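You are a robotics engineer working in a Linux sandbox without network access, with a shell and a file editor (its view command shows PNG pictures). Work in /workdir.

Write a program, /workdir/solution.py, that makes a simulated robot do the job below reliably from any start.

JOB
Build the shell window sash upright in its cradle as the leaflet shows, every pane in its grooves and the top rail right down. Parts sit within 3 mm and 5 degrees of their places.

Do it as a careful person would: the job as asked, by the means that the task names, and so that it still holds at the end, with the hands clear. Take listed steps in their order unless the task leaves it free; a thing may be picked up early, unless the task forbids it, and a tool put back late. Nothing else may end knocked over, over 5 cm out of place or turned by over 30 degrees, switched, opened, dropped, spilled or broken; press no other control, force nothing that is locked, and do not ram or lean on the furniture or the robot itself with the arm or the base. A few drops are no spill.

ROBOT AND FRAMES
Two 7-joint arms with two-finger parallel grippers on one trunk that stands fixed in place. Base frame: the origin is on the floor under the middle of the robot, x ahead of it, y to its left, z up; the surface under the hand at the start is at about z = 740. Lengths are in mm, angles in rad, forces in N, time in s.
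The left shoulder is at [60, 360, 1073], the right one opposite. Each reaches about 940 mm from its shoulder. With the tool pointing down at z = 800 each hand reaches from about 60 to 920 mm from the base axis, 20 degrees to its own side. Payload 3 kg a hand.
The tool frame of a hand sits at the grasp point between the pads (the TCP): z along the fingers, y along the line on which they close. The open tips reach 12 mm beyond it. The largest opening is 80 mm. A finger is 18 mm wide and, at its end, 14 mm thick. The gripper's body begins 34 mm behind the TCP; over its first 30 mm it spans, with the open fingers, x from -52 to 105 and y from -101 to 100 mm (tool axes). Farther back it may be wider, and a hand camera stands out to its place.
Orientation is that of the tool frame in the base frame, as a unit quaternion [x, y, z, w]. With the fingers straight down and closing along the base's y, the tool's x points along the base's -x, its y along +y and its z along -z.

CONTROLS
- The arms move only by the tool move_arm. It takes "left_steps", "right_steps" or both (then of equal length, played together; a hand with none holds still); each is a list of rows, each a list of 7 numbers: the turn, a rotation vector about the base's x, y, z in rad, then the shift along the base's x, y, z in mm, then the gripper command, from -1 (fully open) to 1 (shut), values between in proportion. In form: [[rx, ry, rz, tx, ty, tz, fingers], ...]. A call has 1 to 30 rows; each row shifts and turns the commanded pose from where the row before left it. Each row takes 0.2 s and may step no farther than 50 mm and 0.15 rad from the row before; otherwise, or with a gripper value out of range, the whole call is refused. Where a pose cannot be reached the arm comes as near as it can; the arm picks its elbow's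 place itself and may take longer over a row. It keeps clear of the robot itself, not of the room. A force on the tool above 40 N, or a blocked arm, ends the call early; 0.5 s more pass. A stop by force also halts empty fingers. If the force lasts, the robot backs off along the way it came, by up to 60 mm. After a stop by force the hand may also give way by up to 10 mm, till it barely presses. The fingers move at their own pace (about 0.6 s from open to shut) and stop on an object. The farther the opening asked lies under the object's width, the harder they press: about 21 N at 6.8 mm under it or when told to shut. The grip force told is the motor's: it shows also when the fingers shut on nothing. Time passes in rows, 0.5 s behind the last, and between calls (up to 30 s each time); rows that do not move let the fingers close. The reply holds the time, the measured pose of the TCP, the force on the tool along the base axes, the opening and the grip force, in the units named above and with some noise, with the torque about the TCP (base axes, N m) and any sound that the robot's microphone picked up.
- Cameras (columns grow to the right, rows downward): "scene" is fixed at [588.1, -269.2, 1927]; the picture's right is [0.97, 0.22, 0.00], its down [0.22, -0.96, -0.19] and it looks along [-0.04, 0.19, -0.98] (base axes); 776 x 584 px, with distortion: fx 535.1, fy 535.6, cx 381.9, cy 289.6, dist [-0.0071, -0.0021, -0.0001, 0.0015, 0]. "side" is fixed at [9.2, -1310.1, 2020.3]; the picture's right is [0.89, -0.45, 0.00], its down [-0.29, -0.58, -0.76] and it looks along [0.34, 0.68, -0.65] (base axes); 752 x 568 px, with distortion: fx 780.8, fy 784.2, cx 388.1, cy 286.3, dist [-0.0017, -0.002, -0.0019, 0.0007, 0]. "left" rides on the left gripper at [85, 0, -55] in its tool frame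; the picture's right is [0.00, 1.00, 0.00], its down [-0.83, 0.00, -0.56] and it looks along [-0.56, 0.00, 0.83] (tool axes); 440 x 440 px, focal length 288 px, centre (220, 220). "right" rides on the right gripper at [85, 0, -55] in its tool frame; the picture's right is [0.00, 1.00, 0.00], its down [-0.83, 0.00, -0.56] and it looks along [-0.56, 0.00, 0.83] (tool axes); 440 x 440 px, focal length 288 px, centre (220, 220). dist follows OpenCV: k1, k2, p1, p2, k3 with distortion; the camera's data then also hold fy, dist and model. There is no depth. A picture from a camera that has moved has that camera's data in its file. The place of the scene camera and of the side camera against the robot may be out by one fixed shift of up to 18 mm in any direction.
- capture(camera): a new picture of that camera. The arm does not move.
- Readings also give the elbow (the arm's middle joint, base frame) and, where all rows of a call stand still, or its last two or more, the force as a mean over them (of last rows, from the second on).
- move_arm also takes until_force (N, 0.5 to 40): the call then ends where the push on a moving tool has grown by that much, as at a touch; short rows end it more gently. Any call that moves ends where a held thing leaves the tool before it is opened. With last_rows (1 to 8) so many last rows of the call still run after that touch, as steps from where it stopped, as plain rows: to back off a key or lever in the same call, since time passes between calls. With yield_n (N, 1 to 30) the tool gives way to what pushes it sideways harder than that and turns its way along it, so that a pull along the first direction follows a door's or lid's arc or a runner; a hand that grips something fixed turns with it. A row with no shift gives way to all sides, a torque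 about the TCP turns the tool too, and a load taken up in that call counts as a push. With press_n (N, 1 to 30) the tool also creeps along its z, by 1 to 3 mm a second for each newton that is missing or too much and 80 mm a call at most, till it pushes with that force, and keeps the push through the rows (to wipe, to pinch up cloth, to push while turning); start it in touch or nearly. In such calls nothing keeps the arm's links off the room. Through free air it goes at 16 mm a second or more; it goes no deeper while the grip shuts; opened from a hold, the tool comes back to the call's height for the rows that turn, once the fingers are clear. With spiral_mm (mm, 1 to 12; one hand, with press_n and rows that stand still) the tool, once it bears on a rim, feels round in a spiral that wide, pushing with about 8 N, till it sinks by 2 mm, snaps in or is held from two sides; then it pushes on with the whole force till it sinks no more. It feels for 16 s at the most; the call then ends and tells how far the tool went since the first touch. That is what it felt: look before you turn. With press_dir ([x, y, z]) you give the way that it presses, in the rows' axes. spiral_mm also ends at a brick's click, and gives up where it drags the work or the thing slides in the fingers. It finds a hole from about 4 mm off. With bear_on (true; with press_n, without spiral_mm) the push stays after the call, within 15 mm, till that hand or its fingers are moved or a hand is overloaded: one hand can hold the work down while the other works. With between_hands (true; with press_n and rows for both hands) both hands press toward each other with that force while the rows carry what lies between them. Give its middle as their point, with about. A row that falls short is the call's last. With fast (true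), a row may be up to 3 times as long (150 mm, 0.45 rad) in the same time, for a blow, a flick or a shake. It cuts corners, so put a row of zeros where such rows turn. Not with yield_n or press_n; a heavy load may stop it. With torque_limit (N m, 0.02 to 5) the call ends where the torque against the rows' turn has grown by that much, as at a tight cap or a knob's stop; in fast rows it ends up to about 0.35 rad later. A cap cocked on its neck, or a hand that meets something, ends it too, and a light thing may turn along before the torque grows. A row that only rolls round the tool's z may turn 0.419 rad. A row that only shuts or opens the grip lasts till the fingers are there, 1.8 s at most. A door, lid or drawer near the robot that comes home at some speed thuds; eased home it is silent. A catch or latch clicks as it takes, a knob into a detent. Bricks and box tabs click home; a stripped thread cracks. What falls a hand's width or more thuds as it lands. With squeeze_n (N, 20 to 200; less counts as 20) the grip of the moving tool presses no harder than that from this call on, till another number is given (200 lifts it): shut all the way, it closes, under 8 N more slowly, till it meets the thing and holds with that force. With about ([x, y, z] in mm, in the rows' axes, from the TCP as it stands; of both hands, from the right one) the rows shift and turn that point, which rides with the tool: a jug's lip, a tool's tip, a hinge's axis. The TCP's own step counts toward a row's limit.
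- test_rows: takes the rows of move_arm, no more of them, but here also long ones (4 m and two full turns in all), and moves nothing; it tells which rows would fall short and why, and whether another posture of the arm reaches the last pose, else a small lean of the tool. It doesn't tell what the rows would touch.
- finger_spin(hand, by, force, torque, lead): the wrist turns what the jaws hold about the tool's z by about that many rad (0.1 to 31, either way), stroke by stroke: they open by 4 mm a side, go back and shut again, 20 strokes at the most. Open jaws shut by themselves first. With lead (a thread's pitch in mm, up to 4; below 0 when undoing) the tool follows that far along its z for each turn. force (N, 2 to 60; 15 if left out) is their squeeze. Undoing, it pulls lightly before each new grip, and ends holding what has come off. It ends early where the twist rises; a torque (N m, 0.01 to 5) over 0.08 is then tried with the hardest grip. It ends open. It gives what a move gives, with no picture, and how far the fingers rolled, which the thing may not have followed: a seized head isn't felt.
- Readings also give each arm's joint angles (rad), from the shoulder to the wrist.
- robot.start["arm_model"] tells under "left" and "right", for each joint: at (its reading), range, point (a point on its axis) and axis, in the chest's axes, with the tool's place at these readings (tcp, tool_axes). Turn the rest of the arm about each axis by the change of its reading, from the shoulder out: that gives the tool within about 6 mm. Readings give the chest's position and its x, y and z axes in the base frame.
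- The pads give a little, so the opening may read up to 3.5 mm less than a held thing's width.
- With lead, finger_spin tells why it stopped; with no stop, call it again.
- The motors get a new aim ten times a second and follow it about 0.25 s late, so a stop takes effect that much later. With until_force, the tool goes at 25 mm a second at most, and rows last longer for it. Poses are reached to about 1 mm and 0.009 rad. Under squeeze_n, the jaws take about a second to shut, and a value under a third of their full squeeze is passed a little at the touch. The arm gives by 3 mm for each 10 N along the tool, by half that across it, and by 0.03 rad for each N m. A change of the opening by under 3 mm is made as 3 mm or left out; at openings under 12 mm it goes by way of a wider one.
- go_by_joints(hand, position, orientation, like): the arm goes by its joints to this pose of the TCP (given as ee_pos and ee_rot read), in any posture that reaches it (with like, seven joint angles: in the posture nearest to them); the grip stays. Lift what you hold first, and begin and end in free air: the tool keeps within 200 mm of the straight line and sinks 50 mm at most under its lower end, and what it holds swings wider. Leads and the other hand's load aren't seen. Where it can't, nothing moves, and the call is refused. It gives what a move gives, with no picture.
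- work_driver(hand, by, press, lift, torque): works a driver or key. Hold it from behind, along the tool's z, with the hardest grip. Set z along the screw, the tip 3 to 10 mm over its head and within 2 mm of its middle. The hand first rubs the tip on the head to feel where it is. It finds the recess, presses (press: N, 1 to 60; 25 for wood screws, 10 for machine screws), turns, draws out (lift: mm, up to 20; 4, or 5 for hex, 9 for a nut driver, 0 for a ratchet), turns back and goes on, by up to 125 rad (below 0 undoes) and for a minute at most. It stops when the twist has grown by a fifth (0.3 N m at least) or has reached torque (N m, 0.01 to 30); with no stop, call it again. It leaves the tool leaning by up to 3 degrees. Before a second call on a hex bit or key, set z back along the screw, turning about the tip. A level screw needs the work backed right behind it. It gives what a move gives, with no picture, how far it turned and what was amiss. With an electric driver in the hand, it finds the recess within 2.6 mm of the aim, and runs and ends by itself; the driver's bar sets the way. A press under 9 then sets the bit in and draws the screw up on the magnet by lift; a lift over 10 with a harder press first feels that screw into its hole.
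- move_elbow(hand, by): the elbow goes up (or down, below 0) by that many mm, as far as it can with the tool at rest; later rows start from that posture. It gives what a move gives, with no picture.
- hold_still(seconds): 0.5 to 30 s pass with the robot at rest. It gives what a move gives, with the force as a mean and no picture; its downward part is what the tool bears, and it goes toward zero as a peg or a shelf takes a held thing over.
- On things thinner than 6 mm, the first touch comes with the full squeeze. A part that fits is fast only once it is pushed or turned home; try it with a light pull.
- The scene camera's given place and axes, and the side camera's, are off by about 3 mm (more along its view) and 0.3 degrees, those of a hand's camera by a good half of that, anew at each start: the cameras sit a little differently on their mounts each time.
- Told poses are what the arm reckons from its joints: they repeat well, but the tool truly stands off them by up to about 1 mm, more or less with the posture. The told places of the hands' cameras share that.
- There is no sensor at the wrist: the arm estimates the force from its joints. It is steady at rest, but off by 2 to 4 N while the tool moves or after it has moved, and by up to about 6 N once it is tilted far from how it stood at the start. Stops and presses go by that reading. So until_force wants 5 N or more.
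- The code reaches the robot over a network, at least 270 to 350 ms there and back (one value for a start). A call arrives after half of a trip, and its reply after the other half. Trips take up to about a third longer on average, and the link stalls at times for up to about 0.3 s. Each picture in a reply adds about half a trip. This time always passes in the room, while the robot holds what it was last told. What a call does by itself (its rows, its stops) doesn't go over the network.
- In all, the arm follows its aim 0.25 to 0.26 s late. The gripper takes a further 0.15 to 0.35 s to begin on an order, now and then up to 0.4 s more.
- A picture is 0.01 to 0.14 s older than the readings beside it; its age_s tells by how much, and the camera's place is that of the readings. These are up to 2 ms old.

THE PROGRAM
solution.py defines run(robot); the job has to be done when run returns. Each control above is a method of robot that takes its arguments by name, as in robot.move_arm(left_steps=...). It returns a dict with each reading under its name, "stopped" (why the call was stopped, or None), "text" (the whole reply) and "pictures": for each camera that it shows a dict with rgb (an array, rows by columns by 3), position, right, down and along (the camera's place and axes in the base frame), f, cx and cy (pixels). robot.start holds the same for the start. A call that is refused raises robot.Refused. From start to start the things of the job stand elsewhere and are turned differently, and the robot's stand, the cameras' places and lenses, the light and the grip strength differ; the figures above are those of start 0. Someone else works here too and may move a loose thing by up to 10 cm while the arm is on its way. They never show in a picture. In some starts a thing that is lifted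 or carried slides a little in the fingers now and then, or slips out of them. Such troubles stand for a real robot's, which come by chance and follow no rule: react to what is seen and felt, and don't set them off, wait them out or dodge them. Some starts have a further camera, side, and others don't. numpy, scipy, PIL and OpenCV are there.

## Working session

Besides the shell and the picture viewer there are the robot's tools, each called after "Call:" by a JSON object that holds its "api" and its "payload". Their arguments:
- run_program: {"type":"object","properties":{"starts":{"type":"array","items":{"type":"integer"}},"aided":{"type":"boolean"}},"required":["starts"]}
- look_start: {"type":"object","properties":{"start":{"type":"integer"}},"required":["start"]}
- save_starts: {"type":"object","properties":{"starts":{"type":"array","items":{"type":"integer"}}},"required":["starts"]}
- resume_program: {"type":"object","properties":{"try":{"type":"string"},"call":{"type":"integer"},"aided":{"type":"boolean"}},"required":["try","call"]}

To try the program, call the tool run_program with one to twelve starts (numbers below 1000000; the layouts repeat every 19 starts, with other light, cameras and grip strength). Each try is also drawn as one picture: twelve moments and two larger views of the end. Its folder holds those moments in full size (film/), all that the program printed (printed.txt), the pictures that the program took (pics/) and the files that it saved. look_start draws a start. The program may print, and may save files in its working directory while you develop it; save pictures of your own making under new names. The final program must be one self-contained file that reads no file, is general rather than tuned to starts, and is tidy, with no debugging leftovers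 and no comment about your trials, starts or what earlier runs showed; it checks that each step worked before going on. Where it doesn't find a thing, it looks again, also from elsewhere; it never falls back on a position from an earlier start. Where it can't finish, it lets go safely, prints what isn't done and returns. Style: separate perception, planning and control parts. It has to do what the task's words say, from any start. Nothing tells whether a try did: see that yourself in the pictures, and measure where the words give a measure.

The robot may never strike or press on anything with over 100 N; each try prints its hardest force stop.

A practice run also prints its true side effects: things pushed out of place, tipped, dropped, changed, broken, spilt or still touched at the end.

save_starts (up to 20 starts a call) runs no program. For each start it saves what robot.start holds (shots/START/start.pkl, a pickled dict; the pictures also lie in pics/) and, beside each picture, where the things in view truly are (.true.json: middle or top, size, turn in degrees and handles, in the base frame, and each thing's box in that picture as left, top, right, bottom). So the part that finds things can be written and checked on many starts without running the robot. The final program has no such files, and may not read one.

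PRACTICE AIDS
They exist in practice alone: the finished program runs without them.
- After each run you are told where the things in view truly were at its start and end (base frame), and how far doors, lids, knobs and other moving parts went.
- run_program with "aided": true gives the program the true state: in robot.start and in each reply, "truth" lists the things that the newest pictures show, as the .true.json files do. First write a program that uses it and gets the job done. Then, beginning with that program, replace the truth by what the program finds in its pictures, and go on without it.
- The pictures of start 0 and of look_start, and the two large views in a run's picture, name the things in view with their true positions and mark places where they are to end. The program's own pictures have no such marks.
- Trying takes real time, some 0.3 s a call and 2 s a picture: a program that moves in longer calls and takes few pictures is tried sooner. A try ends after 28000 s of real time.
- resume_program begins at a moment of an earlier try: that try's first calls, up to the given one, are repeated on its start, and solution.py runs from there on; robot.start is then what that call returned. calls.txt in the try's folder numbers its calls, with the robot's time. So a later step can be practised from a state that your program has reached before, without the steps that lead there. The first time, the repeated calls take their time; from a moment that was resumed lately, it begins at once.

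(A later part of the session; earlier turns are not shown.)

```bash
cd /workdir && grep -v 'until_force\| sash v\|fit inspect' runs/038_start106/log.txt | cut -c1-200 | head -70
```

```text
[413 t0] == upper pane 4 left from [399.9 558.  740. ] tilt 90 cost 0.8 lift 0.0 open 26 cpu 3 wall 2534
[416 t1130]  feel 9 [-0.1 -0.2 -1.9] [-0.2  0.2  0.1] F [5.1, -1.7, 0.9]
[417 t1131]  fingers 0.8 36.0
[421 t1143]  watch (array([ 227.5, -212.2, 1190.1]), np.float64(8.0))
[422 t1143]  fit fit_held pane v1 0.48/0.56/0.21/52 [ 0.  -0.4 -0.4] [-0.2 -0.  -0. ]  truth-fit [-1.7 -1.3 -9.6]
[422 t1143]  fit fit_held pane v1 0.68/0.59/0.48/56 [ -0.1  -5.6 -12.3] [-0.4  0.   0. ]  truth-fit [-1.5  4.   2.3]
[422 t1143]  fit fit_held pane v1 0.69/0.66/0.49/55 [-0.1 -0.1 -0.1] [-0.  0.  0.]  truth-fit [-1.5  4.   2.4]
[422 t1143]  fit fit_held pane v1 0.24/0.33/0.11/50 [-0.  -1.3 -0.2] [0.1 0.  0. ]  truth-fit [-1.7  3.  -9.9]
[422 t1143]  fit fit_held pane v1 0.19/0.33/0.06/53 [-0.1 -3.3 -1.8] [-0.1  0.   0. ]  truth-fit [-1.6 -1.6 -8.4]
[422 t1143]  fit fit_held pane v1 0.33/0.37/0.12/57 [-0.  -0.3 -0.3] [ 0.3  0.  -0. ]  truth-fit [ -1.7   5.1 -10.5]
[422 t1143]  fit fit_held pane v1 0.44/0.57/0.17/52 [-0.3  3.6 -3. ] [0.2 0.  0. ]  truth-fit [ -1.4 -11.8  -7.8]
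[422 t1143]  fit fit_held pane v1 0.25/0.29/0.09/60 [ 0.  -2.6 -0.1] [ 0.3  0.  -0. ]  truth-fit [ -1.8  11.  -11.9]
[422 t1143]  fit fit_held pane v1 0.43/0.52/0.16/54 [-0.3  4.3 -2.6] [0.1 0.  0. ]  truth-fit [ -1.4 -16.1  -9.4]
[425 t1148]  fit fit_held pane v2 0.28/0.42/0.16/107 [ 0.  -0.6 -0.3] [ 0. -0. -0.]  truth-fit [-1.7 -1.  -8.7]
[425 t1148]  fit fit_held pane v1 0.23/0.39/0.16/52 [-0.1  0.5 -4.5] [-1.4 -0.  -0. ]  truth-fit [-1.6 -2.1 -4.5]
[425 t1148]  fit fit_held pane v2 0.30/0.56/0.17/108 [-0.1 -0.7 -0.5] [ 0.1  0.  -0. ]  truth-fit [-1.6 -1.4 -4. ]
[425 t1148]  fit fit_held pane v2 0.18/0.27/0.11/110 [-0.2  3.1 -1.7] [1. 0. 0.]  truth-fit [-1.5 -1.4 -7.4]
[425 t1148]  fit fit_held pane v2 0.21/0.25/0.13/117 [-0.3 -3.1 -6.6] [ 1.3  0.  -0. ]  truth-fit [-1.3 -1.8 -2.6]
[425 t1148]  fit fit_held pane v2 0.17/0.22/0.11/115 [-0.3  2.5 -4.9] [ 0.4  0.  -0. ]  truth-fit [-1.4  2.3 -4.9]
[425 t1148]  fit fit_held pane v2 0.10/0.13/0.03/108 [-0.1  2.3 -1. ] [-0.2 -0.  -0. ]  truth-fit [ -1.6 -10.5  -8.8]
[425 t1148]  fit fit_held pane v2 0.09/0.10/0.03/120 [-0.1  0.8 -1.4] [ 0.4  0.  -0. ]  truth-fit [-1.7  7.6 -9.6]
[425 t1148]  fit fit_held pane v2 0.16/0.15/0.06/114 [-0.1 -0.1 -1.8] [ 0.3 -0.  -0. ]  truth-fit [ -1.6 -11.7  -9.2]
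[427 t1150]  watch (array([ 227.6, -211.8, 1190. ]), np.float64(8.0))
[428 t1150]  fit fit_held pane v1 0.46/0.66/0.24/52 [-0.1 -0.2 -0.7] [ 0. -0. -0.]  truth-fit [-2.  -2.1 -9.5]
[428 t1150]  fit fit_held pane v1 0.75/0.64/0.53/56 [ -0.2  -6.1 -12.5] [-0.8  0.   0. ]  truth-fit [-1.8  3.8  2.3]
[428 t1150]  fit fit_held pane v1 0.75/0.61/0.53/56 [-0.1 -0.  -0.2] [-0.  0.  0.]  truth-fit [-1.7  3.9  2.5]
[428 t1150]  fit fit_held pane v1 0.23/0.38/0.15/53 [-0.1 -1.9 -2.3] [ 0.7 -0.  -0. ]  truth-fit [-1.9  2.9 -8.1]
[428 t1150]  fit fit_held pane v1 0.32/0.42/0.14/56 [-0.3 -4.3 -5.3] [ 0.4  0.  -0. ]  truth-fit [-1.7 -1.2 -5.1]
[428 t1150]  fit fit_held pane v1 0.30/0.38/0.14/60 [-0.2 -1.6 -3.4] [ 0.2  0.  -0. ]  truth-fit [-1.8  5.9 -7.6]
[428 t1150]  fit fit_held pane v1 0.40/0.45/0.19/53 [-0.3  3.  -3.5] [ 0.1  0.  -0. ]  truth-fit [ -1.7 -11.8  -7.5]
[428 t1150]  fit fit_held pane v1 0.43/0.46/0.15/61 [ 0.  -3.4 -0. ] [ 0.5  0.  -0. ]  truth-fit [ -2.1  11.3 -12.2]
[428 t1150]  fit fit_held pane v1 0.47/0.55/0.22/53 [0.1 2.7 2.6] [0.2 0.  0. ]  truth-fit [ -2.  -15.1 -14.7]
[431 t1154]  fit fit_held pane v2 0.25/0.38/0.15/106 [-0.1 -0.3 -0.5] [ 0.2 -0.  -0. ]  truth-fit [-1.9 -1.9 -8.7]
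[431 t1154]  fit fit_held pane v1 0.31/0.45/0.19/51 [-0.  -0.7 -4.3] [ 0.7  0.  -0. ]  truth-fit [-2.  -1.5 -4.9]
[431 t1154]  fit fit_held pane v2 0.27/0.48/0.17/110 [-0.3  0.2 -1.4] [ 0.4 -0.  -0. ]  truth-fit [-1.6 -1.7 -3.5]
[431 t1154]  fit fit_held pane v2 0.19/0.30/0.11/108 [-0.3  3.6 -4.3] [ 0.9 -0.  -0. ]  truth-fit [-1.7 -2.5 -5.1]
[431 t1154]  fit fit_held pane v2 0.18/0.24/0.12/117 [-0.3 -2.4 -5.9] [ 1. -0. -0.]  truth-fit [-1.7 -3.2 -3.5]
[431 t1154]  fit fit_held pane v2 0.19/0.20/0.11/118 [-0.3  2.9 -4.6] [ 0.3  0.  -0. ]  truth-fit [-1.7  1.4 -5.4]
[431 t1154]  fit fit_held pane v2 0.20/0.23/0.10/119 [-0.2 -0.1 -3.7] [ 1. -0. -0.]  truth-fit [-1.8 -8.7 -6.3]
[431 t1154]  fit fit_held pane v2 0.11/0.16/0.05/120 [-0.2  0.5 -4.1] [ 0.4  0.  -0. ]  truth-fit [-1.8  7.4 -7.1]
[431 t1154]  fit fit_held pane v2 0.18/0.15/0.10/116 [-0.1 -1.9 -2.1] [ 0.5  0.  -0. ]  truth-fit [ -1.9 -10.4  -9.1]
[433 t1158]  watch (array([ 371.8, -351.5, 1083.7]), np.float64(42.0))
[434 t1158]  fit fit_held pane v1 0.55/0.73/0.32/84 [-0.1  0.2  1.1] [0. 0. 0.]  truth-fit [ -2.2  -2.2 -10.8]
[434 t1158]  fit fit_held pane v1 0.77/0.76/0.50/84 [ -0.4  -0.1 -10.2] [-0.2  0.1  0.1]  truth-fit [-1.9 -2.   0.5]
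[434 t1158]  fit fit_held pane v1 0.76/0.77/0.50/84 [-0.2 -0.1  0.1] [-0.   0.   0.1]  truth-fit [-1.6 -1.9  0.4]
[434 t1158]  fit fit_held pane v1 0.48/0.65/0.26/81 [-0.3  3.2  0.1] [ 1.6  0.  -0. ]  truth-fit [ -2.  -2. -10.]
[434 t1158]  fit fit_held pane v1 0.45/0.65/0.26/83 [-0.1 -1.9 -7.5] [-0.8 -0.  -0. ]  truth-fit [-2.1 -3.5 -2.4]
[434 t1158]  fit fit_held pane v1 0.41/0.54/0.20/87 [-0.6  6.4 -2.1] [ 1.3 -0.  -0. ]  truth-fit [-1.6 -1.9 -8.4]
[434 t1158]  fit fit_held pane v1 0.45/0.65/0.25/86 [ 0.3 -3.4  1. ] [0.6 0.  0. ]  truth-fit [ -2.5  -5.2 -11.5]
[434 t1158]  fit fit_held pane v1 0.38/0.48/0.19/91 [-0.6  4.1 -5.1] [ 0.4 -0.  -0. ]  truth-fit [-1.7  4.  -6.6]
[434 t1158]  fit fit_held pane v1 0.52/0.76/0.22/84 [-0.1  1.6  1.1] [ 1.2  0.  -0. ]  truth-fit [ -2.1 -13.8 -12.7]
[437 t1163]  fit fit_held pane v2 0.44/0.57/0.26/166 [-0.3  1.1  1.3] [-0.3  0.   0.1]  truth-fit [ -1.9  -3.2 -11. ]
[437 t1163]  fit fit_held pane v1 0.55/0.46/0.36/82 [ -0.3   0.9 -10. ] [-0.5  0.1  0. ]  truth-fit [-1.9 -3.   0.3]
[437 t1163]  fit fit_held pane v2 0.68/0.64/0.44/166 [-0.3 -0.   0.2] [-0.1  0.1  0. ]  truth-fit [-1.7 -2.9  0.1]
[437 t1163]  fit fit_held pane v2 0.37/0.53/0.23/171 [-0.4  4.1  0.4] [ 3.2  0.1 -0. ]  truth-fit [ -1.8  -2.9 -10.3]
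[437 t1163]  fit fit_held pane v2 0.59/0.54/0.38/166 [-0.3 -1.9 -9.9] [-5.5 -0.   0. ]  truth-fit [-1.9 -3.5 -0. ]
[437 t1163]  fit fit_held pane v2 0.28/0.34/0.14/174 [-0.6  5.6 -2.4] [ 1.6  0.  -0. ]  truth-fit [-1.6 -1.2 -8.1]
[437 t1163]  fit fit_held pane v2 0.27/0.37/0.15/162 [-0.1 -1.2 -5.5] [ 0.6 -0.  -0. ]  truth-fit [-2.1 -7.4 -5. ]
[437 t1163]  fit fit_held pane v2 0.15/0.15/0.08/177 [-0.5  4.  -4.6] [ 2.1 -0.  -0. ]  truth-fit [-1.7  4.  -7.1]
[437 t1163]  fit fit_held pane v2 0.17/0.29/0.09/169 [ 0.4 -4.  -0.7] [-0.6  0.  -0. ]  truth-fit [ -2.6  -8.2 -10.9]
[438 t1169]  feel 12 [-0.2  0.3  0.5] [-0.3 -0.  -0.2] F [2.8, -0.1, 2.2]
[441 t1172]  height upper pane 4 0.0
[441 t1172] == top rail right from [339.   57.2 754. ] tilt 0 cost 0.0 lift 0.0 open 52 cpu 11 wall 2681
[444 t1187]  fit find_again rail v1 0.99/0.97/0.85/551 [ 0.1 -1.   0.7] [ 0.  -0.  -0.5]  truth-fit [-1.2 -0.2 -0.7]
[446 t1191]  feel 9 [-0.3  0.4  0.2] [ 0.  -0.2 -0.2] F [2.0, 0.0, 0.7]
[447 t1194]  fingers 25.8 35.7
[450 t1203]  watch (array([ 270.2,  -48.5, 1033.6]), np.float64(0.0))
[451 t1203]  fit fit_held rail v1 0.99/0.96/0.63/159 [ 0.2  0.5 -1.7] [-0.5 -0.   0. ]  truth-fit [-0.9 -1.  -0.6]
[451 t1203]  fit fit_held rail v1 0.99/0.96/0.64/158 [ 0.3  0.6 -1.7] [-0.5 -0.  -0. ]  truth-fit [-1.  -1.1 -0.5]
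[451 t1203]  fit fit_held rail v1 0.99/0.96/0.64/159 [ 0.1  0.  -0. ] [ 0.  0. -0.]  truth-fit [-1.1 -1.1 -0.5]
```

```bash
cd /workdir; cat mk.sh; ls; ls runs | tail -8; cat src/22_track.py
```

```text
#!/bin/bash
cd /workdir; cat src/*.py > solution.py
if [ "$1" != final ]; then cat dev/hook.py >> solution.py; fi
if [ -n "$1" ] && [ "$1" != final ]; then cat "$1" >> solution.py; fi
python -m py_compile solution.py && wc -l solution.py
__pycache__
dev
mk.sh
pics
runs
shots
solution.py
solution_025.py
src
src_v1
src_v2
src_v3
src_v4
src_v5
src_v6
src_v7
start0
v
037_start105
037_start106
037_start107
037_start108
037_start109
037_start110
037_start99
038_start106


# =============================================================================
# Perception: a closer look at things whose place is about known
# =============================================================================

def fit_held(part, guess, tool, views, screens):
    """Fits a part in a hand, which can only have slid and turned between the flat pads."""
    across = np.abs(guess[:3, :3].T @ tool[:3, 1]) > 0.7

    def fit(pose, slide, some):
        sigma = np.r_[np.where(across, 1.0, slide), np.where(across, 0.8 * slide, 0.4)]
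        return (fit_shape if part.kind == "pane" else fit_along)(part.shape, pose, sigma, some, screens)

    near = fit(guess, 2.0, views)
    fits = [near, fit(fit(guess, 7.0, views[:1]).pose, 1.5, views)]
    if max(one.support for one in fits) < 0.8:
        fits += [fit(tool @ turn(y=by) @ inverse(tool) @ guess, 3.0, views) for by in deg([-7, 7, -14, 14, -22, 22])]
    # A pane's outline is faint against the leaflet, so it takes more to believe that it has slid.
    return max(fits, key=lambda one: one.merit * (1.2 if one is near and part.kind == "pane" else 1.0))


def fit_in_slot(pane, views, screens, slide):
    """Fits a pane that has dropped back into its slot, where it may have come to rest on a corner."""
    guesses = [raised(pane.pose, PANE_HALF * (np.cos(lean) + abs(np.sin(lean)) - 1)) @ turn(y=lean)
               for lean in deg(np.arange(-40, 41, 8))]
    return max((fit_shape(pane.shape, guess, (slide, 0.5, slide, 0.5, 4, 0.3), views, screens) for guess in guesses),
               key=lambda fit: fit.merit)


def align_view(view, sash, pose, screens):
    """Sets a view's camera right against the sash.  Tells whether that worked."""
    fit = fit_shape(sash, pose, (1.5, 1.5, 1.5, 0.15, 0.15, 0.2), [view], screens)
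    if fit.good(0.5, 80):
        view.move(pose @ inverse(fit.pose))
    return fit.good(0.5, 80)


def likeness(part, pose, view, screens, wood):
    """How much of a pane's or a bar's face, were it at the pose, has its colour.  wood: the sash's colour."""
    if part.kind == "pane":
        points = corners(np.linspace(-20, 20, 9), (0,), np.linspace(-23, 23, 16))
    else:
        front = np.sign(apply(inverse(pose), view.eye)[1])
        section = [(10, z) for z in np.linspace(-6, 6, 7)] + [(7, 7), (4, 7)]
        points = [(x, front * y, z) for x in np.linspace(-25, 25, 14) for y, z in section]
    points = apply(pose, points)
    points = points[view.sees(points, screens)]
    if len(points) < 30:
        return 0.0
    if part.kind == "bar":
        return np.mean(warmth(colours(view, points)) > warmth(wood) - 0.35)
    above, below = (paleness(colours(view, points + (0, 0, by))) for by in (2.5, -2.5))
    return np.mean((np.minimum(above, below) > paleness(wood) + 0.45) & (np.abs(above - below) < 0.2))


def height_by_colour(part, most, view, screens, wood):
    """About how far a pane or a bar stands above its place; None if it is not seen on the way there."""
    heights = np.arange(0, most, 2.0)
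    shares = np.array([likeness(part, raised(part.pose, by), view, screens, wood) for by in heights])
    if shares.max() < 0.75:
        return None
    first = np.argmax(shares >= 0.75)
    return heights[first + (0 if part.kind == "pane" else shares[first:first + 4].argmax())]


def height_by_edges(part, heights, view, screens):
    """How far the highest end of a wooden part stands above its place; None if it is at none of the heights."""
    up, across = np.abs(part.pose[2, :3]) > 0.7, np.arange(3) == 1
    sigma = np.r_[np.where(up, 5.0 if up[0] else 2.5, 0.6), np.where(across, 1.0, 0.2)]
    best = None
    for by in heights:
        fit = fit_shape(part.shape, raised(part.pose, by), sigma, [view], screens)
        best = fit if best is None or fit.merit > best.merit else best
        if best.good(0.75, 12):
            break
    if not best.good(0.55, 12):
        return None
    return (apply(best.pose, part.shape.corners) - apply(part.pose, part.shape.corners))[:, 2].max()


def height_above(part, most, view, things):
    """How far a built part stands above its place; None if it is not seen on the way there."""
    screens = screens_of(things, part)
    if part.kind not in ("pane", "bar"):
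        return height_by_edges(part, np.arange(0, most, 8.0), view, screens)
    frame = np.vstack([apply(thing.pose, thing.shape.skin) for thing in things
                       if thing.kind in ("stile", "mullion") and thing.top > TABLE + 100])
    frame = frame[view.sees(frame, screens)]
    if not len(frame):
        return None
    height = height_by_colour(part, most, view, screens, np.median(colours(view, frame), axis=0))
    if height is None or part.kind == "pane":
        return height
    closer = height_by_edges(part, [height], view, screens)
    return height if closer is None or abs(closer - height) > 5 else closer
```

```bash
cd /workdir; cat src/41_eyes.py; cat src/42_job.py
```

```text
# =============================================================================
# Control: looking
# =============================================================================

STOCK = ["rail"] * 2 + ["stile"] * 2 + ["mullion"] * 3 + ["bar"] * 4 + ["pane"] * 8
OVERVIEW = {"right": [(480, -60), (790, -60), (790, -460), (480, -460)], "left": [(480, 330), (790, 330)]}
FROM_ABOVE = [(450, 0, 10), (450, 0, 20), (450, 0, 30)]
ASLANT = [(distance, yaw, slope) for distance in (430, 500) for slope in (25, 35) for yaw in (40, -40, 20, -20)]
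FROM_THE_FRONT = sorted(itertools.product((320, 350, 390, 440), (0, 8, 15, 22, 30, 42, 55), (70, 63, 77, 55)),
                        key=lambda stance: (stance[0] - 320) / 60 + stance[1] / 12 + abs(stance[2] - 70) / 14)


class Lookout:
    """Takes the pictures that keep the belief about the world true."""

    def __init__(self, hands):
        self.hands = hands

    @property
    def world(self):
        return self.hands.world

    def overview(self, stances):
        views = []
        for side, targets in OVERVIEW.items():
            hand = self.hands[side]
            self.hands.park(self.hands.other(hand))
            views += [self.hands.look_at(hand, (x, y, TABLE), stances) for x, y in targets]
        return [view for view in views if view]

    def survey(self):
        """Finds the fixtures and the parts."""
        views = []
        for stances in (FROM_ABOVE, ASLANT):
            views += self.overview(stances)
            fixtures = find_fixtures(views)
            if len(fixtures) == 3:
                fixtures["margin"] = Thing("margin", fixtures["cradle"].pose)
                panes = [Thing("pane", fixtures["rack"].pose @ slot) for slot in RACK_SLOTS]
                self.hands.world = World(fixtures, panes)
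                self.take_stock(views, stances is ASLANT)
                if not self.missing():
                    return
        if self.world is None:
            raise Setback("the cradle, the rack or the leaflet was not found")

    def missing(self):
        """The kinds of the parts whose whereabouts are unknown."""
        kinds = list(STOCK)
        for part in self.world.things() + [hand.part for hand in self.hands if hand.part]:
            if part.kind in kinds:
                kinds.remove(part.kind)
        return kinds

    def find_again(self, hand, part):
        """Looks at a loose part from the hand that is over it.  Tells whether it is there."""
        world, views = self.world, [self.hands.look(hand)]
        if part.racked:
            fit = fit_rack(world.rack.pose, world.slots, PANE_CLOSE_UP, views, (), 7)
            if fit.clarity > CLEAR_RACK:
                world.move_rack(fit.pose)
            return fit.clarity > CLEAR_RACK
        fit = refit(part, views, screens_of(world.things(), part), 2.5)
        if fit.good(0.6):
            part.pose = fit.pose
        else:
            world.loose.remove(part)
        return fit.good(0.6)

    def check_rack(self, views):
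        """Looks for the rack if the views show that it is not where it was."""
        world = self.world
        others = world.things([world.rack] + world.panes)
        fit = fit_rack(world.rack.pose, world.slots, SHAPES["pane"], views, screens_of(others), 0)
        if fit.count > 100 and fit.clarity < CLEAR_RACK + 0.1:
            fit = max(fit, find_rack(views, world.slots, others, heading(world.rack.pose)), key=lambda one: one.clarity)
        if fit.count > 100 and fit.clarity > CLEAR_RACK:
            world.move_rack(fit.pose)

    def take_stock(self, views, heaped=False):
        """Strikes off the lying parts that are not where they were, and looks for all that are missing:
        on the table and, if they may be heaped, on top of other things."""
        world = self.world
        self.check_rack(views)
        for part in [part for part in world.loose if not part.racked]:
            fit = refit(part, views, screens_of(world.things(), part), 2.5)
            if fit.good(0.6, 30):
                part.pose = fit.pose
            elif fit.count >= 30:
                world.loose.remove(part)
        for level in (17, 32, 48) if heaped else (17,):
            if set(self.missing()) - {"pane"}:
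                self.enter(find_wood(views, self.missing(), world.things(), level))
        if "pane" in self.missing():
            self.find_end()
            self.enter(find_panes(views, self.missing().count("pane"), world.things(), world.end))
        world.settle()

    def enter(self, found):
        """Takes finds into the world; those that are faint or lie oddly only if a closer look bears them out."""
        self.world.loose += found
        for part, support in found.items():
            if (support < 0.75 or not part.lies_flat or part.on_its_side) and not self.inspect(part):
                self.world.loose.remove(part)

    def inspect(self, part):
        """Looks at a find from close by.  Tells whether it is there."""
        sideways = part.kind == "stile" and part.on_its_side
        yaws = np.degrees(sorted(wrap(heading(part.pose) + deg([90, -90, 60, -60, 120, -120, 30, -30])), key=abs))
        stances = list(itertools.product((260, 340), yaws, (45, 35) if sideways or part.racked else (20, 35, 5)))
        others = self.world.things([part])
        for hand in sorted(self.hands, key=lambda one: -OUTWARD[one.side] * part.centre[1]):
            self.hands.park(self.hands.other(hand))
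            view = self.hands.look_at(hand, part.centre, stances)
            fit = (fit_in_slot if part.racked else refit)(part, [view] if view else [], screens_of(others), 4.0)
            if fit.good(0.75) and (not part.fallen or is_fallen_pane(fit.pose, [view], others, self.world.end)):
                part.pose = fit.pose
                pose = turned_to_groove(part, view, screens_of(others)) if sideways else fit.pose
                if pose is not None:
                    part.pose = pose
                    return True
        return False

    def find_end(self):
        """Finds the table's left end, if that is not known yet."""
        world, hand = self.world, self.hands["left"]
        for stances in (FROM_ABOVE, ASLANT):
            if world.end == np.inf:
                view = self.hands.look_at(hand, world.cradle.centre + (-230, 560, 0), stances)
                if view:
                    world.end = find_table_end(view, world.cradle.centre + (-270, 300, 0), screens_of(world.things()))

    def look_round(self, point):
        """Takes stock of what lies round a point.  Returns the views."""
        hand = self.hands["left" if point[1] > 0 else "right"]
        self.hands.park(self.hands.other(hand))
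        views = [self.hands.look_at(hand, (*point[:2], TABLE), [(400, 0, 10)] + FROM_ABOVE + ASLANT)]
        views = [view for view in views if view]
        self.take_stock(views)
        return views

    def look_everywhere(self, views):
        """Adds to the views till no part is missing."""
        for stances in (FROM_ABOVE, ASLANT):
            if self.missing():
                views = views + self.overview(stances)
                self.take_stock(views, stances is ASLANT)

    def search(self, point):
        self.look_everywhere(self.look_round(point))

    def align(self, view):
        """Sets a view right against what stands of the sash.  Tells whether that worked."""
        world = self.world
        members = [(part.shape, place.pose) for place, part in world.built.items() if part.kind != "pane"]
        screens = [part for part in world.built.values() if part.kind == "pane"] + [world.cradle] * bool(members)
        held = [(hand.part.shape, hand.pose @ hand.in_hand) for hand in self.hands if hand.part]
        sash = Shape.joined(members or [(world.cradle.shape, np.eye(4))])
        return align_view(view, sash, world.cradle.pose, screens_of(screens) + held)

    def watch(self, hand, place, skip=0):
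        """A picture of a place from the front."""
        target = self.world.goal(place)[:3, 3] + (0, 0, 0.5 * place.rise - 30 * (place.kind in ("stile", "mullion")))
        stances = [(distance, -OUTWARD[hand.side] * yaw, slope)
                   for distance, yaw, slope in FROM_THE_FRONT if yaw >= skip]
        view = self.hands.look_at(hand, target, stances)
        if view:
            self.align(view)
        return view

    def second_look(self, hand, first):
        """The view again while the held part is a little aside, reckoned as if the camera had moved instead.
        Each of the two becomes the other's backdrop."""
        aim, pose = hand.aim, hand.pose
        hand.go(shift(0, 12 * OUTWARD[hand.side], 14) @ aim)
        second = self.hands.other(hand).look()
        second.move(pose @ inverse(hand.pose) @ first.pose @ inverse(second.pose))
        second.screens.append((hand_shape(round(hand.width)), pose))
        first.backdrop, second.backdrop = second.smooth, first.smooth
        hand.go(aim)
        return second

    def locate_held(self, hand, place, attempt):
        """Where the held part is against the sash, as a pose in the tool frame; None if it is not made out."""
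        outside = self.watch(self.hands.other(hand), place, 22 * (attempt % 3 == 2))
        own, told, part = self.hands.look(hand), hand.pose, hand.part
        aligned = self.align(own)
        views = [outside] if outside else []
        if part.kind != "pane" and (aligned or not views):
            views.append(own)
        if not views:
            return hand.in_hand
        guess, screens, enough = own.tool @ hand.in_hand, screens_of(self.world.things()), 0.55
        fit = fit_held(part, guess, own.tool, views, screens)
        if part.kind == "pane" and (not fit.good(0.65, 20) or part.shape.apart(fit.pose, guess) > 3):
            fit, enough = fit_held(part, guess, own.tool, [outside, self.second_look(hand, outside)], screens), 0.35
        if fit.good(enough + 0.2, 20):
            hand.in_hand = inverse(own.tool) @ fit.pose
        return inverse(told) @ fit.pose if fit.good(enough, 20) else None

    def height(self, hand, place):
        """How far a built part stands above its place; None if the hand's camera can't find it there."""
        heights, from_the_front = [], (hand.pose @ CAMERA_IN_TOOL)[2, 2] > -0.65
        for skip in (None, 22, 0) if from_the_front else (0, 22):
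            view = self.hands.look(hand) if skip is None else self.watch(hand, place, skip)
            if view and (skip is not None or self.align(view)):
                height = height_above(self.world.built[place], place.entry + 4, view, self.world.things())
                heights += [] if height is None else [height]
            if len(heights) == 2 or min(heights, default=np.inf) < place.play:
                break
        return min(heights, default=None)


# =============================================================================
# Control: the job
# =============================================================================

class Builder:
    """Works through the leaflet's steps."""

    def __init__(self, robot):
        self.hands = Hands(robot)
        self.lookout = Lookout(self.hands)
        self.planner = Planner({hand.side: hand.arm for hand in self.hands})
        self.steps = leaflet_steps()
        self.standing_high = []
        self.misses = collections.Counter()

    @property
    def world(self):
        return self.hands.world

    # ---- loose parts ----

    def approach(self, way):
        """Brings the hand to the part and, unless the camera is then edge on to it, looks at it again."""
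        hand, part = self.hands[way.side], way.part
        if hand.drift > 0.6:
            self.hands.park(hand)
        hand.opening = way.opening
        self.hands.travel(hand, way.before(LOOK_RISE), way.take)
        if not way.sidelong and not self.lookout.find_again(hand, part):
            raise Setback(f"a {part.kind} was not where it had been")
        way.take = part.pose @ inverse(way.in_hand)

    def take(self, way):
        hand, part = self.hands[way.side], way.part
        self.approach(way)
        hand.go(way.before(32))
        trouble = "the fingers met something on the way to"
        if hand.touch(way.take, 9) < 2.5:
            hand.set_fingers(0)
            trouble = None if hand.width > 0.35 and -3.6 < hand.width - way.width < 2 else "the fingers closed amiss at"
        if trouble:
            self.misses[part] += 1
            if part.racked and self.misses[part] > 1 and hand.width <= 0.35:
                self.world.loose.remove(part)
            hand.set_fingers(max(way.opening, min(hand.width + 10, 80)))
            hand.go(way.before(LOOK_RISE))
            raise Setback(f"{trouble} a {part.kind}")
        hand.part, hand.in_hand = part, way.in_hand
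        self.world.loose.remove(part)

    def release(self, hand):
        hand.part = None
        hand.set_fingers(min(hand.width + 12, 80))
        hand.go(raised(hand.aim, 70), 35.0)

    def lay_down(self, way):
        """Sets the part down.  A pane then falls over, and has to be looked for."""
        hand, part = self.hands[way.side], way.part
        self.hands.travel(hand, way.hover, way.put)
        hand.touch(raised(way.put, -0.5), 8)
        part.pose = Thing(part.kind, way.goal).flat
        self.world.loose += [part] * (part.kind != "pane")
        self.release(hand)

    def drag(self, way):
        """Draws a part along with the shut fingertips, lightly if what it lies on might come along.  Only a pane
        that lies flat is sure to slide; anything else may tip or roll, and has to be found anew."""
        hand, part = self.hands[way.side], way.part
        self.approach(way)
        hand.set_fingers(0)
        hand.go(raised(way.take, 25))
        hand.touch(raised(way.take, -10 if part.perched else -3), 7)
        height = (hand.pose - way.take)[2, 3]
        landed = height < (5 if part.lies_flat and part.kind != "pane" else 15)
        slides = part.kind == "pane" and part.lies_flat and height < 5
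        if landed:
            hand.wipe(way.put, 5 if part.perched else 10, 8.0 if slides else 2.5)
        if slides:
            part.pose = way.goal
        else:
            self.world.loose.remove(part)
        hand.go(raised(hand.aim, LOOK_RISE))
        if not landed:
            raise Setback(f"the fingers met something on the way to a {part.kind}")
        self.lookout.search(way.goal[:3, 3])

    # ---- building ----

    def build_in(self, way):
        hand, place, world = self.hands[way.side], way.place, self.world
        flip = inverse(world.goal(place)) @ way.goal
        self.hands.travel(hand, way.hover, way.put)
        for attempt in range(8):
            in_hand = self.lookout.locate_held(hand, place, attempt)
            if in_hand is None:
                continue
            seat = world.goal(place) @ flip @ inverse(in_hand)
            lift = self.planner.least_lift(way, seat, place.slide, world.room())
            if lift is None:
                hand.go(raised(hand.aim, 30))
                raise Setback(f"the {place.name} lies badly in the hand")
            hand.feel([world.cradle.pose @ pose @ flip @ inverse(in_hand) for pose in place.path(lift, attempt)], 12)
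            if hand.pose[2, 3] - seat[2, 3] < place.slide + 1:
                world.built[place] = Thing(place.kind, world.goal(place))
                self.release(hand)
                if self.seat(place, self.hands.other(hand)):
                    return
                way.part.pose = world.goal(place)
                raise Setback(f"the {place.name} is not in its place")
            hand.go(moved_to(hand.aim, z=seat[2, 3] + place.rise), 10.0)
        self.misses[place] += 1
        raise Jam(f"the {place.name} did not go in")

    def seat(self, place, watcher):
        """Checks that a part is right down, and presses it if it is not.  Where no finger gets at it,
        the parts that follow push it down.  Tells whether the part is there at all."""
        height = self.lookout.height(watcher, place)
        for _ in range(3):
            hand = height is not None and height >= place.play and self.press(place, height)
            if hand:
                height = self.lookout.height(self.hands.other(hand), place)
            else:
                break
        if height is None:
            del self.world.built[place]
            return False
        self.standing_high = [place] * int(height > place.play + 1)
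        return True

    def press(self, place, height):
        """Presses a built part down with the shut fingertips.  Returns the hand that did it, if one could."""
        part, hand = self.world.built[place], None
        for along, forward in {"rail": [(114, 0), (-114, 0), (38, 0)], "bar": [(0, 6)]}.get(place.kind, [(0, 0)]):
            point = moved_to(self.world.cradle.pose @ shift(along, forward) @ place.pose, z=part.top + height)[:3, 3]
            found = self.planner.pressing(self.world, part, point, height + 3)
            if found:
                hand, tool = self.hands[found[0]], found[1]
                hand.opening = 0.0
                self.hands.travel(hand, raised(tool, 80), raised(tool, -height))
                hand.go(raised(tool, 15))
                hand.touch(raised(tool, -height - 7), 7 if place.kind == "pane" else 20)
                hand.go(raised(tool, 80))
        return hand

    def square_up(self, pane):
        """Pinches a built pane by its top edge, which turns it into line with its grooves if it is not."""
        way = self.planner.off_table(self.world, pane)
        if way:
            hand = self.hands[way.side]
            hand.opening = way.opening
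            self.hands.travel(hand, way.before(LOOK_RISE), way.take)
            view = self.hands.look(hand)
            self.lookout.align(view)
            if hand.touch(way.take @ inverse(view.tool) @ hand.pose, 9) < 2.5:
                hand.set_fingers(0)
            self.release(hand)

    # ---- the order of things ----

    def attempt(self, way):
        """Makes one move of the job; if it goes wrong, frees the hand and finds out how things lie."""
        try:
            if way.drags:
                self.drag(way)
            else:
                self.take(way)
                (self.build_in if way.place else self.lay_down)(way)
        except Setback as setback:
            print(setback)
            self.planner.failed.append(way)
            self.recover(way, setback)
            if isinstance(setback, Jam) and way.place in self.steps[-1]:
                # A pane that has missed a groove spreads the uprights too wide for the top rail.
                for place in self.steps[-2]:
                    self.square_up(self.world.built[place])

    def recover(self, way, setback):
        hand, part = self.hands[way.side], way.part
        for attempt in range(4):
            try:
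                if isinstance(setback, Slip):
                    return self.trace(way)
                if hand.part and part.kind == "pane" and attempt < 2:
                    return self.build_in(way)
                if hand.part:
                    self.put_back(way)
                return self.lookout.search(part.centre)
            except Setback as another:
                setback = another
                print(setback)
        raise Setback(f"the {part.kind} could not be dealt with")

    def trace(self, way):
        """Finds a part that has slipped.  It may lie near the hand, have dropped back into its slot, lie anywhere,
        or have dropped into its place."""
        hand, part, world = self.hands[way.side], way.part, self.world
        point = hand.pose[:3, 3]
        views = self.lookout.look_round(point)
        if part.racked and "pane" in self.lookout.missing() and norm((point - part.centre)[:2]) < 25:
            world.loose.append(part)
            self.lookout.inspect(part)
        self.lookout.look_everywhere(views)
        if way.place and part.kind in self.lookout.missing() and norm((point - way.put[:3, 3])[:2]) < 25:
            world.built[way.place] = Thing(part.kind, world.goal(way.place))
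            self.seat(way.place, self.hands.other(hand))

    def put_back(self, way):
        """Lays a held part down where it came from, or else on a free spot."""
        world, part, way.in_hand = self.world, way.part, self.hands[way.side].in_hand
        spots = itertools.islice(self.planner.free_spots(world, part), 60)
        for pose in itertools.chain([] if part.kind == "pane" else [part.pose], spots):
            if self.planner.laying(way, pose, world.room()) < np.inf:
                return self.lay_down(way)
        raise Setback(f"there is no spot on which to put the {part.kind} down")

    def fill(self, steps):
        """Fills the places of the first of the steps."""
        places, searches, views = steps[0], 0, []
        for _ in range(4 * len(places) + 10):
            empty = [place for place in places if place not in self.world.built]
            if not empty:
                return
            if any(self.misses[place] > 3 for place in empty):
                break
            first = empty == places and places[0].kind in ("stile", "mullion")
            way = first and self.planner.clearing(self.world, steps) or self.planner.next_way(self.world, empty)
            if way:
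                searches, views = 0, []
                self.attempt(way)
            elif searches < 2:
                searches += 1
                views += self.lookout.overview((FROM_ABOVE, ASLANT)[searches - 1])
                self.lookout.take_stock(views, searches == 2)
            else:
                raise Setback(f"no part can be brought to the place of the {empty[0].name}")
        raise Setback(f"there were too many setbacks at the {empty[0].name}")

    def build(self):
        self.lookout.survey()
        for index in range(len(self.steps)):
            self.fill(self.steps[index:])

    def withdraw(self):
        """Sets down what the hands still hold, well away from the table's edges, and takes them away."""
        for hand in sorted(self.hands, key=lambda one: one.part is None) * 2:
            try:
                if hand.part:
                    inland = moved_to(hand.aim, self.world.lane - 50, self.world.cradle.centre[1])
                    hand.move(self.hands.route(hand, inland) or [])
                    hand.touch(moved_to(hand.aim, z=TABLE), 8)
                    self.release(hand)
                self.hands.park(hand)
            except Setback as setback:
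                print(setback)

    def undone(self):
        empty = [place for step in self.steps for place in step if not self.world or place not in self.world.built]
        return [place.name for place in self.standing_high + empty]


def run(robot):
    builder = Builder(robot)
    try:
        builder.build()
    except Setback as setback:
        print("Giving up:", setback)
    builder.withdraw()
    print("Not done: " + ", ".join(builder.undone()) if builder.undone() else "The sash is built.")
```

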